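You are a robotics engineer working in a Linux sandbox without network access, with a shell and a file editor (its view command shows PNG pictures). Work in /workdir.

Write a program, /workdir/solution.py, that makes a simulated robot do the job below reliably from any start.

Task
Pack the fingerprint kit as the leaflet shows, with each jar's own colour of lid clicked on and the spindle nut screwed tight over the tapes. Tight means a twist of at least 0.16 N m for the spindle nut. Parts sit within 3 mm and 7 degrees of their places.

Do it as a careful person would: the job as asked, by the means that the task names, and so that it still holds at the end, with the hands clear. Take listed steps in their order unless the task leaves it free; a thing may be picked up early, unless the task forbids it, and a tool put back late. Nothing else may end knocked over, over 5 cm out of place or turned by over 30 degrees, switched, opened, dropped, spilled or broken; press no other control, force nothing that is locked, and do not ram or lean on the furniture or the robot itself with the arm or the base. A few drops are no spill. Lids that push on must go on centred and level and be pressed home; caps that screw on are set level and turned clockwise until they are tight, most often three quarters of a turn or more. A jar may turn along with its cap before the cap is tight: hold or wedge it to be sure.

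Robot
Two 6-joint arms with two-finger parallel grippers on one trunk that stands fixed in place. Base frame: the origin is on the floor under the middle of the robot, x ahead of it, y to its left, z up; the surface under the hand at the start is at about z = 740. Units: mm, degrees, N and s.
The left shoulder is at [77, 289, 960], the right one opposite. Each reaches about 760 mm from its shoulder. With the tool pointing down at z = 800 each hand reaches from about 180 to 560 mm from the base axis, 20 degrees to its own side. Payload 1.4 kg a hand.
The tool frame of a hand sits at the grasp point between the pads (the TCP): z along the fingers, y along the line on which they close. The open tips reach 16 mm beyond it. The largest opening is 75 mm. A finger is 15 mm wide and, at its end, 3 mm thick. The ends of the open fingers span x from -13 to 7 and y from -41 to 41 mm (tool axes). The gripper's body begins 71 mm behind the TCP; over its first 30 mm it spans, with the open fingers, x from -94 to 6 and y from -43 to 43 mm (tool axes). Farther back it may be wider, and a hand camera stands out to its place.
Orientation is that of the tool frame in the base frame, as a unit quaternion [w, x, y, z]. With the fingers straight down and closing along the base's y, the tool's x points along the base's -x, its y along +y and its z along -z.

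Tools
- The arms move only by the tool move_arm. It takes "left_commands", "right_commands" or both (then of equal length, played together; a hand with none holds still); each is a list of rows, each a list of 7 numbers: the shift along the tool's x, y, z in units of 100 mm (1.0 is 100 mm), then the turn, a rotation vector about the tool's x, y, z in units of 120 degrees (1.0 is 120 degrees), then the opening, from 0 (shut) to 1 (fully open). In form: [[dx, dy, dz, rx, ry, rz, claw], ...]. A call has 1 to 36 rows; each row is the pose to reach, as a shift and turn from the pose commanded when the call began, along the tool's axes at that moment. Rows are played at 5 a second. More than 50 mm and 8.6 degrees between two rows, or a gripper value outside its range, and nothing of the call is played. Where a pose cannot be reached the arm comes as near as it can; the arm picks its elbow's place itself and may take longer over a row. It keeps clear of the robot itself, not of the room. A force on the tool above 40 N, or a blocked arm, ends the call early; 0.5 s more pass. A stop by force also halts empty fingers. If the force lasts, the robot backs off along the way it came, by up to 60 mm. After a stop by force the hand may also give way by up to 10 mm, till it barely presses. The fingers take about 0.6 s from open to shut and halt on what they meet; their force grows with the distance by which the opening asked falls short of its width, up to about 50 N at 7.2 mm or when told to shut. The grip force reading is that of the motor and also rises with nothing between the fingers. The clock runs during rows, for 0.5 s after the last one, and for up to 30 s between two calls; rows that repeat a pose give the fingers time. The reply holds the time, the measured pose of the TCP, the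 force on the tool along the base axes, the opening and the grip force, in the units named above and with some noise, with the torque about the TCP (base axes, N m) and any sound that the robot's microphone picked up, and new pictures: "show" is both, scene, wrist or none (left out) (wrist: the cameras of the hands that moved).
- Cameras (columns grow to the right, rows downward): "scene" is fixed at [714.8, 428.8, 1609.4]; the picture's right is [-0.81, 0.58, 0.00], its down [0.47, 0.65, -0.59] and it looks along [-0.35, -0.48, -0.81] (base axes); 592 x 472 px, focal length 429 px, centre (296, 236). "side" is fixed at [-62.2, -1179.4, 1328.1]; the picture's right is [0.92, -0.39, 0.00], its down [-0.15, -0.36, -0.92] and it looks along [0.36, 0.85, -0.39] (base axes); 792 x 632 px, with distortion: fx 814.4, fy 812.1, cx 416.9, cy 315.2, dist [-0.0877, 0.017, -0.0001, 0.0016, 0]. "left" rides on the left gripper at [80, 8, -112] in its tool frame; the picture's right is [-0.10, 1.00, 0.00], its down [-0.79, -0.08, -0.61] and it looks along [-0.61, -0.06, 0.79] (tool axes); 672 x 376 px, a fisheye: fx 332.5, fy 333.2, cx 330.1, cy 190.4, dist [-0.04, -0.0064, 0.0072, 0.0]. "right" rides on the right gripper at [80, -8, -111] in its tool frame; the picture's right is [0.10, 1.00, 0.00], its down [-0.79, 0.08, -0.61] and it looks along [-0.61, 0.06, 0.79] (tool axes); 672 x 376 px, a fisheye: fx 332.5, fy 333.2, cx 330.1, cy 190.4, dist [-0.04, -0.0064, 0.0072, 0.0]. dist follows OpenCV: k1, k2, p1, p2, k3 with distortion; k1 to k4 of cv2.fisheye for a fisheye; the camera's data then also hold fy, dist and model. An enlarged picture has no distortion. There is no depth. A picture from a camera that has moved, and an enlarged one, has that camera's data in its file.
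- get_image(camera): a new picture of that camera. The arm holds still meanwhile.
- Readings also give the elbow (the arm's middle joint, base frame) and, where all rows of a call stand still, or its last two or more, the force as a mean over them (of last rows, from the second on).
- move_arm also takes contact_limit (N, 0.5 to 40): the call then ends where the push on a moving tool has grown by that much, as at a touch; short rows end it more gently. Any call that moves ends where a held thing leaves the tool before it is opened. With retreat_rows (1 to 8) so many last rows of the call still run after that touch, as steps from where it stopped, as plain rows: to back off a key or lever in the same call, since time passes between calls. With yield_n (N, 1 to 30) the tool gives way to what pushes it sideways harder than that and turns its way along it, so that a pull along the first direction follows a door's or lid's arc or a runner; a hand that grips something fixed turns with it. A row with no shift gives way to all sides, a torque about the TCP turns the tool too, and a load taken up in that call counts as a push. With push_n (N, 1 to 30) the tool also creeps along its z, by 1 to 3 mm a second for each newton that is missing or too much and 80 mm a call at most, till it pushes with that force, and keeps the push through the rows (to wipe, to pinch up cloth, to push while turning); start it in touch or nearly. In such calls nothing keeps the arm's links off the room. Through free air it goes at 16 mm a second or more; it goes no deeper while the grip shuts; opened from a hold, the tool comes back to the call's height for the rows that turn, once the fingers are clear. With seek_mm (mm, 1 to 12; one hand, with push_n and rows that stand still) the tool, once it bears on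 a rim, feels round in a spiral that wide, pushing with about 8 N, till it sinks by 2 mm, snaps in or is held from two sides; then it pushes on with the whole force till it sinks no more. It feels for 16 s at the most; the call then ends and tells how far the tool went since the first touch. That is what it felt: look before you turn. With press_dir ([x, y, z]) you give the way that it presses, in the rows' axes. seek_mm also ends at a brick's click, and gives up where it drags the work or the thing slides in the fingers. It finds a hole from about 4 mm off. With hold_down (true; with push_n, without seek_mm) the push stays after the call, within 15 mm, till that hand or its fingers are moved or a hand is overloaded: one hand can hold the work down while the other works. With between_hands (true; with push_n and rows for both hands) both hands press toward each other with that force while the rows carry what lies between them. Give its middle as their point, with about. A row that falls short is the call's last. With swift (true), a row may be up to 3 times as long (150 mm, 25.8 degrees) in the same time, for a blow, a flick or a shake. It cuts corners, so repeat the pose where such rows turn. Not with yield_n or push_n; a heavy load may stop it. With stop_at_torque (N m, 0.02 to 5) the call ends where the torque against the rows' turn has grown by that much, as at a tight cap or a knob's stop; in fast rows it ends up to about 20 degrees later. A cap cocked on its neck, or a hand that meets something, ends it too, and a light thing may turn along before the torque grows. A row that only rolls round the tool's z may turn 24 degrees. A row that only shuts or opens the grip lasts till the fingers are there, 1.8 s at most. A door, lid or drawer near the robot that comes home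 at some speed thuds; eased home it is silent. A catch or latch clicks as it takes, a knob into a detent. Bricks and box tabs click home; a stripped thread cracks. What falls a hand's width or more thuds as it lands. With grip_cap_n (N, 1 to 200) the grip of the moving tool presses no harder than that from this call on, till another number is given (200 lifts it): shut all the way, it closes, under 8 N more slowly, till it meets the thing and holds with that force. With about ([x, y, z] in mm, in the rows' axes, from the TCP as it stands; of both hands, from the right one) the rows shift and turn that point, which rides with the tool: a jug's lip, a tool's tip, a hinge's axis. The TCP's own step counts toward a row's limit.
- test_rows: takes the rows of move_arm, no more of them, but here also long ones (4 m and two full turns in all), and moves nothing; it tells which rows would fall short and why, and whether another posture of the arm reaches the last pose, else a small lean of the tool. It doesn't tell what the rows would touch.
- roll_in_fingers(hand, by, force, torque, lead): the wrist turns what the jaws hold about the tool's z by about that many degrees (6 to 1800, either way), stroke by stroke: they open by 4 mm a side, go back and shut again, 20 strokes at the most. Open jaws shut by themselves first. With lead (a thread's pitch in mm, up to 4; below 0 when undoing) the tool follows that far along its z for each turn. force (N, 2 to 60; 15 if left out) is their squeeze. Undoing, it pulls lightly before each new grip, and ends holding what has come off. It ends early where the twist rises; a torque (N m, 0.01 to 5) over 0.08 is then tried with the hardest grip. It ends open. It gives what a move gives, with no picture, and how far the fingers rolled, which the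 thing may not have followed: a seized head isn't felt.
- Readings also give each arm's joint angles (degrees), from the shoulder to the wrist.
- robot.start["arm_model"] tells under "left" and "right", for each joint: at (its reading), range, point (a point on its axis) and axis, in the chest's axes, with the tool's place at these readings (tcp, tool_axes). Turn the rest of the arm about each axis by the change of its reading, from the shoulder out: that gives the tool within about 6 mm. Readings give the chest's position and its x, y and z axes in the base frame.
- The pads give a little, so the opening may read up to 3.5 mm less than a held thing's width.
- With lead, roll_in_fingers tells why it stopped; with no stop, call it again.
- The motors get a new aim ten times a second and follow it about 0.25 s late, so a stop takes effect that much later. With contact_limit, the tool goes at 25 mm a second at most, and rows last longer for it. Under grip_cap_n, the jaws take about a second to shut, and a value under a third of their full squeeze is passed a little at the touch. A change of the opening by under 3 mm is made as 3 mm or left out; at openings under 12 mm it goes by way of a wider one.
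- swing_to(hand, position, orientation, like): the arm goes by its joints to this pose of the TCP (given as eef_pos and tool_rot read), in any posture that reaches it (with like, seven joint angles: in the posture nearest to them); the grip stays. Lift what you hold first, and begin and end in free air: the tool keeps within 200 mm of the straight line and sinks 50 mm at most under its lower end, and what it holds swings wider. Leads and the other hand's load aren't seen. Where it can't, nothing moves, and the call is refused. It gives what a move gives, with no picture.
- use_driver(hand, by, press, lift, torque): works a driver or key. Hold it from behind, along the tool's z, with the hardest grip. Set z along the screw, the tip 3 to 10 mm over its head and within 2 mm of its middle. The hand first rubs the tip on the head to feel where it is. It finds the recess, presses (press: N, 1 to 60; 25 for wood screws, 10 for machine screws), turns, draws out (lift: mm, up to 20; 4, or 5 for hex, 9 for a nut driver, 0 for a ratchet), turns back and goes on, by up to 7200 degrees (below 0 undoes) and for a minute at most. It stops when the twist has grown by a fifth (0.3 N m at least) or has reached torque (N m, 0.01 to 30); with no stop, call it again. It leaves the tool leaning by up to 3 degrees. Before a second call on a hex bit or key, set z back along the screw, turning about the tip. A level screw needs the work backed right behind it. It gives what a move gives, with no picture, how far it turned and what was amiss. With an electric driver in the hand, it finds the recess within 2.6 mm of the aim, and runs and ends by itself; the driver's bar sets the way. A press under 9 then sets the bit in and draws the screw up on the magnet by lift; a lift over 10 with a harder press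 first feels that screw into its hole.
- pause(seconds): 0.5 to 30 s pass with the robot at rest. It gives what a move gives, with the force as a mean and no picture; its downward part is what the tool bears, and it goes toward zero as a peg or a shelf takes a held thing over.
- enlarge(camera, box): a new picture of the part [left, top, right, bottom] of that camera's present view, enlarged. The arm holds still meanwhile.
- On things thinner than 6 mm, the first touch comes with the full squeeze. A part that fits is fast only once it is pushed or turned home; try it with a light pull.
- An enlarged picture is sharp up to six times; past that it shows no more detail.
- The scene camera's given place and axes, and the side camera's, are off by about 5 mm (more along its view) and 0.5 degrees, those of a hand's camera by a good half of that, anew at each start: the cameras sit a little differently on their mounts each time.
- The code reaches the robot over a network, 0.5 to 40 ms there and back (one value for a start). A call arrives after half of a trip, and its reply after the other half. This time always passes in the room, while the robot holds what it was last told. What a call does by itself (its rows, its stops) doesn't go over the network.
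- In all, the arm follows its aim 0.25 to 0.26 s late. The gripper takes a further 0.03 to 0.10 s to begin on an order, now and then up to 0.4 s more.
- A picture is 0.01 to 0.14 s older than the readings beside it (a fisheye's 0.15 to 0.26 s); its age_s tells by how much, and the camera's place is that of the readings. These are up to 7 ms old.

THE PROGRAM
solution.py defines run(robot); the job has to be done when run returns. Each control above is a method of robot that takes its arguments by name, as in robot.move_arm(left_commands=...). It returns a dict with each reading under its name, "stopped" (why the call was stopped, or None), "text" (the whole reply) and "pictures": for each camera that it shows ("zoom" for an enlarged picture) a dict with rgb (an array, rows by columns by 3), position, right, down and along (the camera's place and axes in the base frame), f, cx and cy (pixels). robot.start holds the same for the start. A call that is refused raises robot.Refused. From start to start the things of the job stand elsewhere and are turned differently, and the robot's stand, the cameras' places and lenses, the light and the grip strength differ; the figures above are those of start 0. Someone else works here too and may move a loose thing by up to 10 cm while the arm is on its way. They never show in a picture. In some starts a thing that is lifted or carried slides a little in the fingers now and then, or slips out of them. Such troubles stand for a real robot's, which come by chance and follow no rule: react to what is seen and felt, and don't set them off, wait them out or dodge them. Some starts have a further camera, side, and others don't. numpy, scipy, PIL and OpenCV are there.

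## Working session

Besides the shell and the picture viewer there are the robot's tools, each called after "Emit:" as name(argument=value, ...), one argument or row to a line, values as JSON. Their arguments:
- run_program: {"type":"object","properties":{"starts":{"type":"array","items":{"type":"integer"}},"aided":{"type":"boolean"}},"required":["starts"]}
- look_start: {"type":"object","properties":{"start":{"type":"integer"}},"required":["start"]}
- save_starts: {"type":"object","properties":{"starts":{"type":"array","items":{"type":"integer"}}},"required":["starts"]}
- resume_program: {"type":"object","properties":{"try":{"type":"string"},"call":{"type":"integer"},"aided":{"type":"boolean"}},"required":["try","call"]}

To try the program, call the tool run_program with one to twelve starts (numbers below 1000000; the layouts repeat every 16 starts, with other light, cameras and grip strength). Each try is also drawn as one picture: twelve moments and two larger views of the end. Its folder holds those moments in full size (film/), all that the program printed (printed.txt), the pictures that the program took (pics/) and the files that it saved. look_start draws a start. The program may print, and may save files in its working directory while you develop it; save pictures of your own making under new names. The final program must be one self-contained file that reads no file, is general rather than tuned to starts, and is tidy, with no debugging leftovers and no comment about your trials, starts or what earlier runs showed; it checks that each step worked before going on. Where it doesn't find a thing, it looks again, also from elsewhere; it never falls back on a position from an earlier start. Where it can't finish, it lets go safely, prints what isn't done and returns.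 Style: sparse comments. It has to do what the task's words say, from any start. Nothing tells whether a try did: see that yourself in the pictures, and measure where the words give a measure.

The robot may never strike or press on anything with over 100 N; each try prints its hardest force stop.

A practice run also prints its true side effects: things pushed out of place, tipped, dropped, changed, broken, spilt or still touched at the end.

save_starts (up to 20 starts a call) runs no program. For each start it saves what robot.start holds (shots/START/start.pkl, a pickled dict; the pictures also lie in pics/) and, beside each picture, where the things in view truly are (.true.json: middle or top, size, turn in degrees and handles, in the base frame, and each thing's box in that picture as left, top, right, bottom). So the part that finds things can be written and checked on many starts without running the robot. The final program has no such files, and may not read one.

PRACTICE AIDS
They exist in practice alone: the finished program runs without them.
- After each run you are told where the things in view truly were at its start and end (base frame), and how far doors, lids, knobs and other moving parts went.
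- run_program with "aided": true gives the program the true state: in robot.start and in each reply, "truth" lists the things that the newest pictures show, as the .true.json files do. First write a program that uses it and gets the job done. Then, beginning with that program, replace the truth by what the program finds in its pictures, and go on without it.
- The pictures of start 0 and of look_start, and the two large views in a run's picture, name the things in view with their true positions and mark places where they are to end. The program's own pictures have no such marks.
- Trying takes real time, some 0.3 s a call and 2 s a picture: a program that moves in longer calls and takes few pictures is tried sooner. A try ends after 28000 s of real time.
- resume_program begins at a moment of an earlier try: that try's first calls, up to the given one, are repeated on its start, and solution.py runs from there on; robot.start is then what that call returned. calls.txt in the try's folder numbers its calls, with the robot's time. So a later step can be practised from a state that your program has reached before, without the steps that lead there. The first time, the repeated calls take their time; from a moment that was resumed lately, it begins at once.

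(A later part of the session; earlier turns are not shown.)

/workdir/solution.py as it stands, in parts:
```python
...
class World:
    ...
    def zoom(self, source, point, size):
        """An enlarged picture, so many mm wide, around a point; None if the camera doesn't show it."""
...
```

View /workdir/v/end081.png

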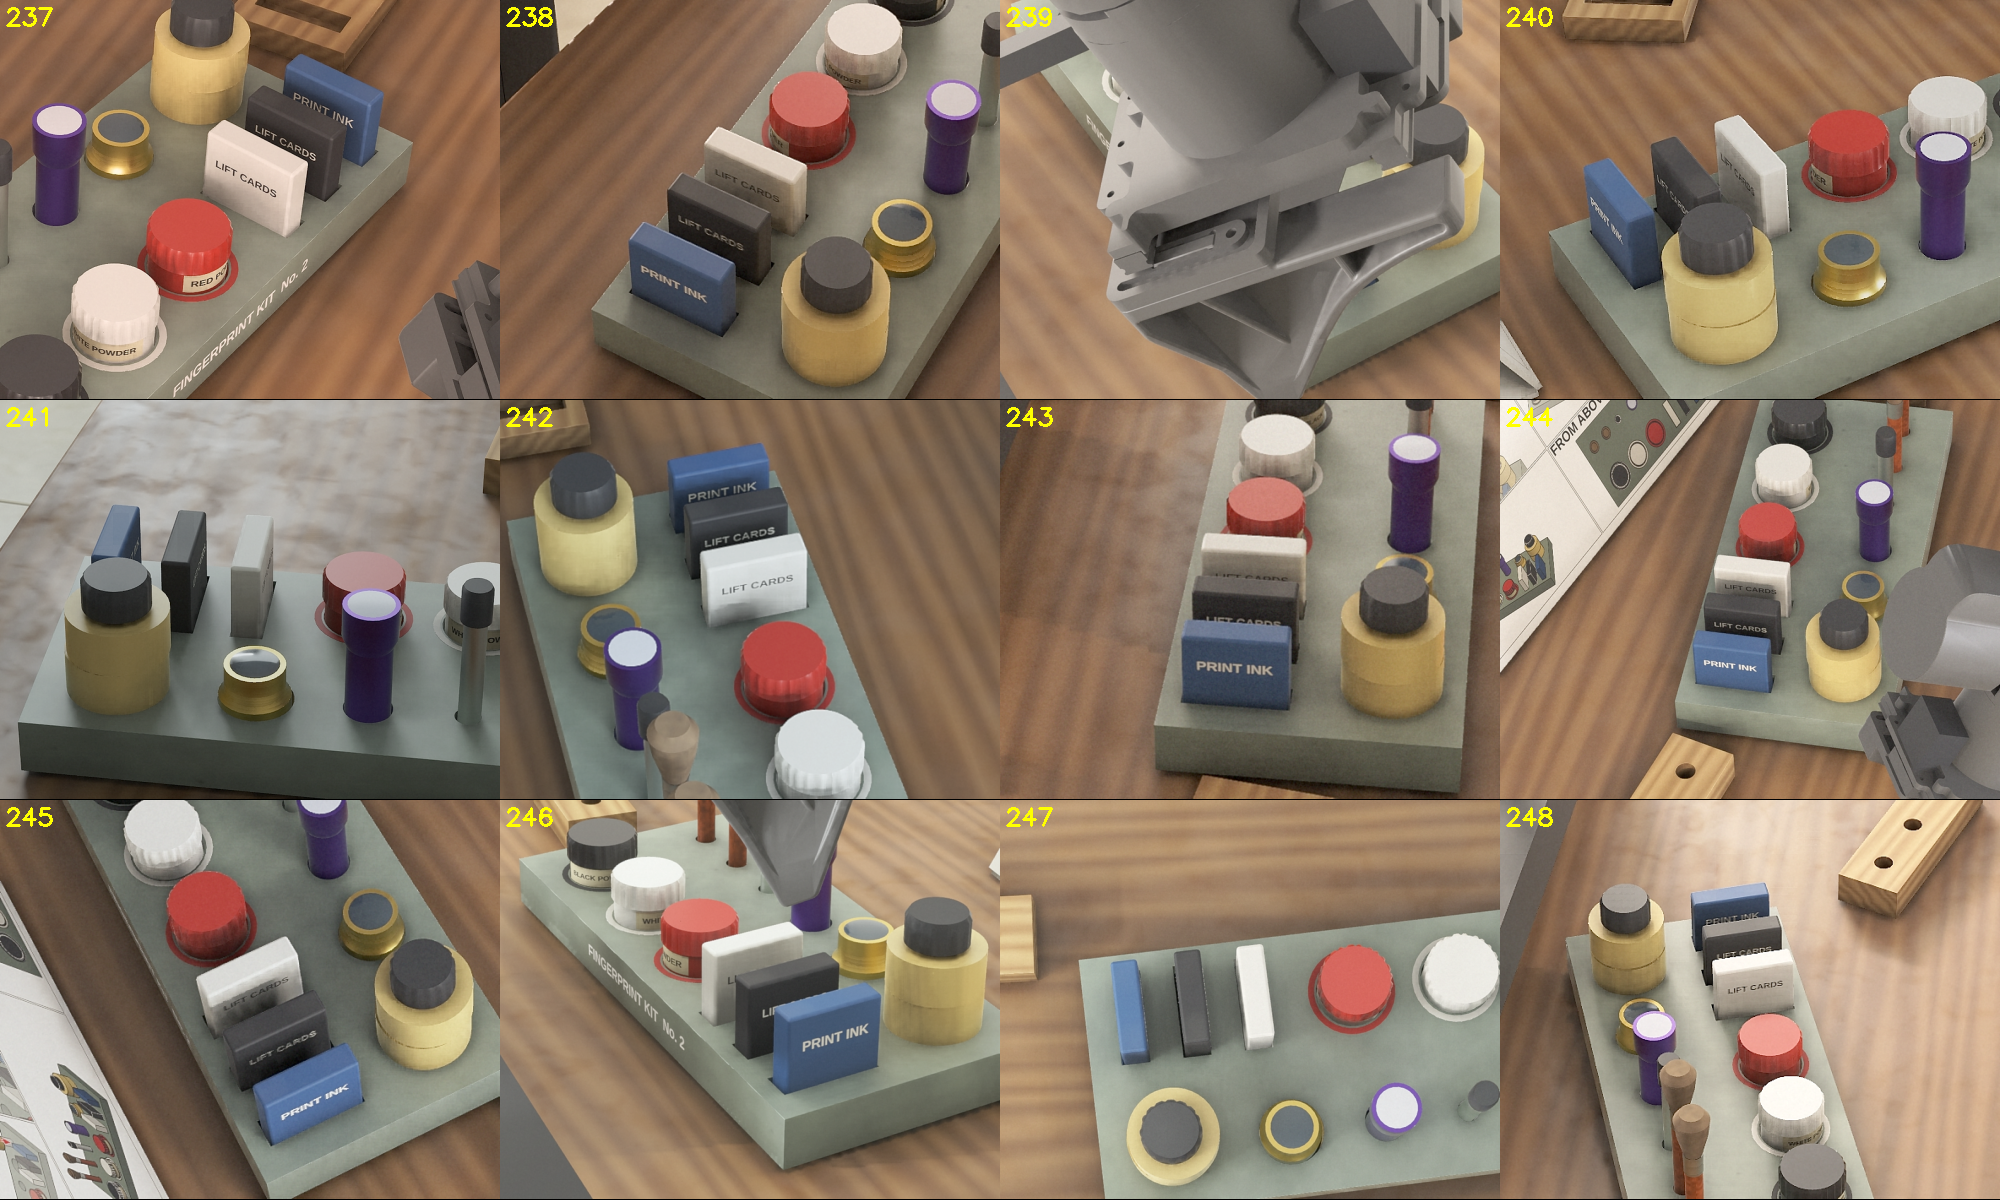

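```bash
cd /workdir && python3 - <<'E'
import glob,cv2,numpy as np
fs=sorted(glob.glob('runs/081_start239/pics/*zoom.png'),key=lambda f:int(f.split('/')[-1].split('_')[0]))
ims=[]
for f in [fs[-16],fs[-15],fs[-8],fs[-7],fs[-5]]+sorted(glob.glob('runs/081_start239/film/*'))[-1:]:
    im=cv2.imread(f);im=(255*(im/255)**0.75).astype(np.uint8)
    k=min(600/im.shape[1],480/im.shape[0]);im=cv2.resize(im,None,fx=k,fy=k,interpolation=cv2.INTER_AREA);ims.append(np.pad(im,((0,480-im.shape[0]),(0,600-im.shape[1]),(0,0))))
cv2.imwrite('v/m.png',np.vstack([np.hstack(ims[:3]),np.hstack(ims[3:])]))
E
head -16 solution.py; grep -nE '#|"""' solution.py | cut -c1-170; grep -nE 'pickle|open\(|log\(|truth|imwrite|DBG' solution.py
```

```text
"""Packs the fingerprint kit. Units are mm, degrees, N and s; poses are 4x4 matrices."""
from collections import namedtuple
from contextlib import suppress

import cv2
import numpy as np
from numpy.linalg import norm
from scipy.optimize import linear_sum_assignment
from scipy.spatial.transform import Rotation

TABLE, DECK = 740.0, 774.0
SIDES = {'left': 1, 'right': -1}
X, Y, Z = np.eye(3)


class Failure(Exception):
1:"""Packs the fingerprint kit. Units are mm, degrees, N and s; poses are 4x4 matrices."""
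20:# ---------------------------------------------------------------- geometry
105:# ---------------------------------------------------------------- kinematics
115:    """Fingers down, leaning towards the heading by the pitch, and closing along a level line."""
128:    """The frames of the six links, each at its joint, and that of the tool."""
142:    """Columns: the tool's shift and turn, in base axes, for one radian of each joint."""
149:    """Joint angles for tool poses; NaN where the arm is too short."""
167:    """Degrees to the nearest joint limit; negative where the pose is out of reach."""
171:# ---------------------------------------------------------------- pictures
208:# ---------------------------------------------------------------- shapes
211:    """Edges for fitting to pictures, and upright boxes and cylinders for occlusion and collision."""
214:        self.edges = np.zeros((0, 3, 3))  # point, tangent, direction towards the darker side (or zero)
215:        self.rods = np.zeros((0, 11))     # point on the axis, axis, free side (or zero), radius, taper
216:        self.solids = np.zeros((0, 7))    # centre, half sizes, round or not
301:        """Which points lie behind or inside a solid."""
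378:# ---------------------------------------------------------------- fitting shapes to pictures
385:    """Pixels of the edge points and their normals, which point to the darker side where that is known."""
404:    """Offsets along the normals to the likeliest edges, and how strong those are."""
420:    """The shift in the picture, within the given covariance, that lays most edge points on edges."""
436:    """The pose of a shape in a picture, starting from a guess with a known covariance in the shape's frame."""
477:        """Besides the pose, it allows for an outline that looks a little too wide or too slim all round."""
500:        lengths = 1 / np.exp(-(gaps ** 2).sum(-1) / 144 - (gaps * normals).sum(-1) ** 2 / 2.25).sum(1)  # each line counts once
509:    """One Gaussian over the errors of the arms and cameras and the poses of all things."""
551:# ---------------------------------------------------------------- finding things by colour
554:COLOURS = np.array([  # warmth, magenta and brightness against the table's, then their spreads
564:    """A picture taken from a known place, as a map of colour names."""
602:        """How plainly a line of print shows near the top of a card pack at this pose."""
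611:    """The part of a thing that has one colour, as an upright box or cylinder."""
621:        """How much more of the patch's outline has its colour than of what lies around it."""
643:        """The likeliest poses, each the resting pose turned and shifted on the level, with their scores."""
661:# ---------------------------------------------------------------- the arms
673:FINGER = np.array([  # spheres: x, z, radius
692:    """How many rows each step of a path takes at full pace."""
710:    """Moves one arm, and learns how its true pose differs from what its motors read."""
720:        self.snags = []  # tool poses near which something went wrong
746:        """True joint angles less their readings: zero errors, play, sag, and a foot shift that fades at full stretch."""
771:        """What hides things from a camera; the hand's own sees only the fingers."""
780:        """The readings at which the tool truly has these poses."""
787:        """Room to the joint limits and to the robot's body; the robot enforces both on its readings."""
789:        spheres[..., -8:, 3] += 13  # the camera
793:        """Plays one row for each set of joint angles; returns why the arm stopped short, if it did."""
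818:        """Gives the last command anew, since a stop of either arm shifts the commands of both."""
825:        """Runs through legs of joint angles, easing in and out, and leading each joint by its friction at the end."""
837:        """A straight move that brings a point of the tool to its place; wrist joints that are nearly right stay put."""
852:        """Comes down to a pose in free air, anew if it lands too far aside, and learns how far the joints trail."""
870:        """Aims each joint beyond its reading by as much as gives this force and torque at a point of the tool."""
876:        """Goes straight up, as far as the arm reaches."""
883:        """Goes down by up to 3 mm a row, or till it bears on something. Rows that stand still don't scatter the aim."""
888:        """Turns through the poses; returns whether the torque ended that early."""
899:# ---------------------------------------------------------------- the kit
901:Grip = namedtuple('Grip', 'width tips heading')  # height of the fingertips over the foot; heading None: any
902:# foot: its height at the start; entry: the way into its seat; rests: its middle's height and its turn once fallen over
916:KIT = [  # in the leaflet's order: name, kind, colour, place of the foot on the caddy, what it rests on
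943:        """The uncertainty is about the thing's foot in the parent's axes or, in a hand, about the pads in upright axes."""
1002:    """What is known of the things on the table, kept up to date from the cameras."""
1022:        """Takes the nut to be somewhere on its thread."""
1036:        # The line where a part enters the caddy looks like its foot, so the deck hides a little more than it does.
1043:            agrees = agrees and norm((fit.pose - fit.guess)[:3, 3]) < 6.5  # from afar, one edge passes for the next
1049:        """Fits a thing to pictures and learns from them. A doubt is a way in which it may have shifted, with a cost."""
1080:        """An enlarged picture, so many mm wide, around a point; None if the camera doesn't show it."""
1092:        """Measures a part with a hand's camera and, unless that plainly shows it unmoved, with the fixed ones too.
1094:        Returns the fits of the part and those of the caddy."""
1112:        """Measures a part anew; false if edges and colour speak against its being there."""
1126:# ---------------------------------------------------------------- the survey
1185:        """Looks the table over with all cameras, which also calibrates them, and finds what isn't known yet."""
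1243:        """A part that was lost sight of at its seat may be in it after all. Colour is no proof, nor does it tell lid from jar."""
1253:        """A part may have fallen over, or onto something. Colour gives likely places, and edges tell how it lies."""
1275:        """Shifts and turns a pose on the level to fit the nearest views; returns how well it then fits, and the pose."""
1291:        """Seeks the faint members of a rack beside the plain ones; the row shows how the rack and its cards are turned."""
1304:        """Seeks each part in its region. Things of one colour match each other's places too, so these are shared out jointly."""
1322:# ---------------------------------------------------------------- planning
1331:    """Tool poses in a part's frame, by pitch and heading."""
1347:    """Tool poses that swing about the shoulder and keep what is held upright."""
1361:    venture = None  # the arm that travelled last, and its goal
1371:        """How far the spheres that ride on the tool, and those of the limbs, are from the obstacles."""
1376:        """The cost of lowering the hand to each of these poses; infinite where it can't be done."""
1394:        """For each arm and grip, the costs of taking or leaving the part at this pose, by pitch and heading."""
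1401:                fits &= abs((T @ poses)[..., 2, 1]) < 0.2  # the fingers come straight down, so they have to close on the level
1409:        """The best way to take a part to its seat, or else to a free site from which it can be taken there."""
1430:        """Where a part may be set down on its way: upright and, before that, lying as it does but turned."""
1440:        """The grasp from which the hand turns the nut farthest with ease, and that angle."""
1463:        """Takes the tool up, across and down to a pose, clear of everything."""
1504:# ---------------------------------------------------------------- the job
1522:    """A part's pose in the tool's frame, once the fingers have squared it up between them."""
1531:    """The ways in which a part may stand askew in its hole: a slim one leans, and a pack tips over the rim."""
1536:    unsure = True  # whether the table has to be looked over before the next step
1537:    way, setbacks = None, 0  # the plan for the part in hand, and how often it was tried
1541:        """Brings the open fingers around a part, looking twice on the way down."""
1568:            self.belief.mean, self.belief.cov = before  # the looks may have fitted the wrong edges
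1574:        if on_spindle and not any(fit.good for fit in self.examine(part, [])[1]):  # the caddy has come along
1582:        """Measures how the part sits in the fingers."""
1596:        """The tool pose that puts the held part at this pose."""
1606:        """Whether the hand's body and camera keep off everything at these poses."""
1611:        """How the held part is best turned to go in at this pose; None if the hand can't take it there."""
1622:        """Carries the held part to over a seat; returns the tool's pose by the part's height over that seat."""
1631:        """Lets go of the held part where it comes to rest, turned as it is."""
1656:        """Looks at the held part over the caddy, with the fixed cameras too where the hand's own leaves doubt."""
1665:        """Lets the held part creep into its seat, short of the bottom, where it would swivel; returns whether it went in."""
1682:        """Lowers the held part into its seat, trying all around where it lands on the rim."""
1733:        """Makes sure that a packed part sits in its place."""
1744:        """Turns the nut clockwise, stroke by stroke, till it is down and its torque stops the hand twice."""
1797:        """Repeats a step till it says that it is done, and takes stock after each failure."""
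1815:        """Sets the held part down where it came from or elsewhere; failing that, with the hand as it took it."""
1828:        """Lowers the held part gently onto whatever is below it."""
1839:        """Moves a part to its seat or to a site on the way; after two failures, or if it hangs by its edge, it is put back."""
1863:        """Packs all parts in order, then checks those that stand loose, and packs anew what has shifted."""
568:        shades = np.log(cv2.GaussianBlur(picture.rgb.astype(np.float32), (0, 0), 0.8) + 6) @ OPPONENTS
570:        cost = [(((shades - mean) / spread) ** 2).sum(-1) + 2 * np.log(spread.prod()) for mean, spread in COLOURS.reshape(-1, 2, 3)]
605:        shades = np.log(sample(self.picture.linear, self.picture.project(apply(self.to_camera, points))).sum(1) + 0.03)
895:    def open(self, opening):
1634:        arm.open(arm.width + SPARE)
1759:            arm.open(plan.grip.width + SPARE)
1784:                arm.open(max(arm.opening, arm.width + SPARE))
1833:            arm.open(arm.width + SPARE)
```

View /workdir/v/m.png

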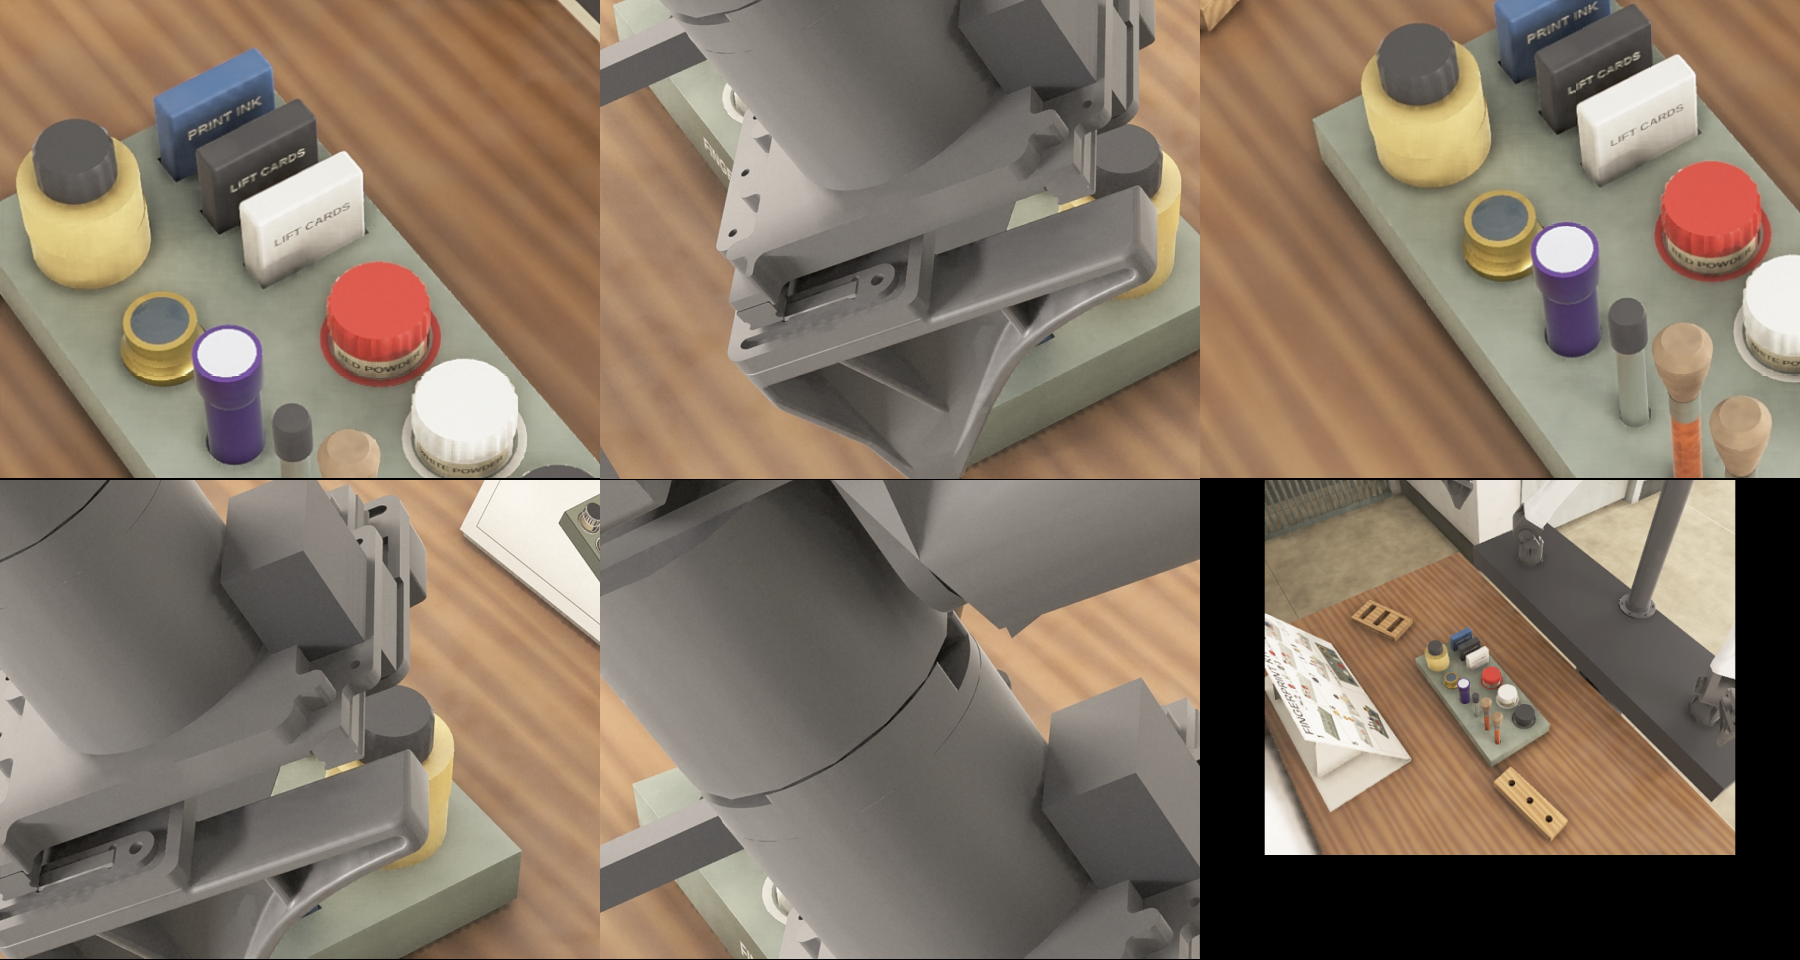

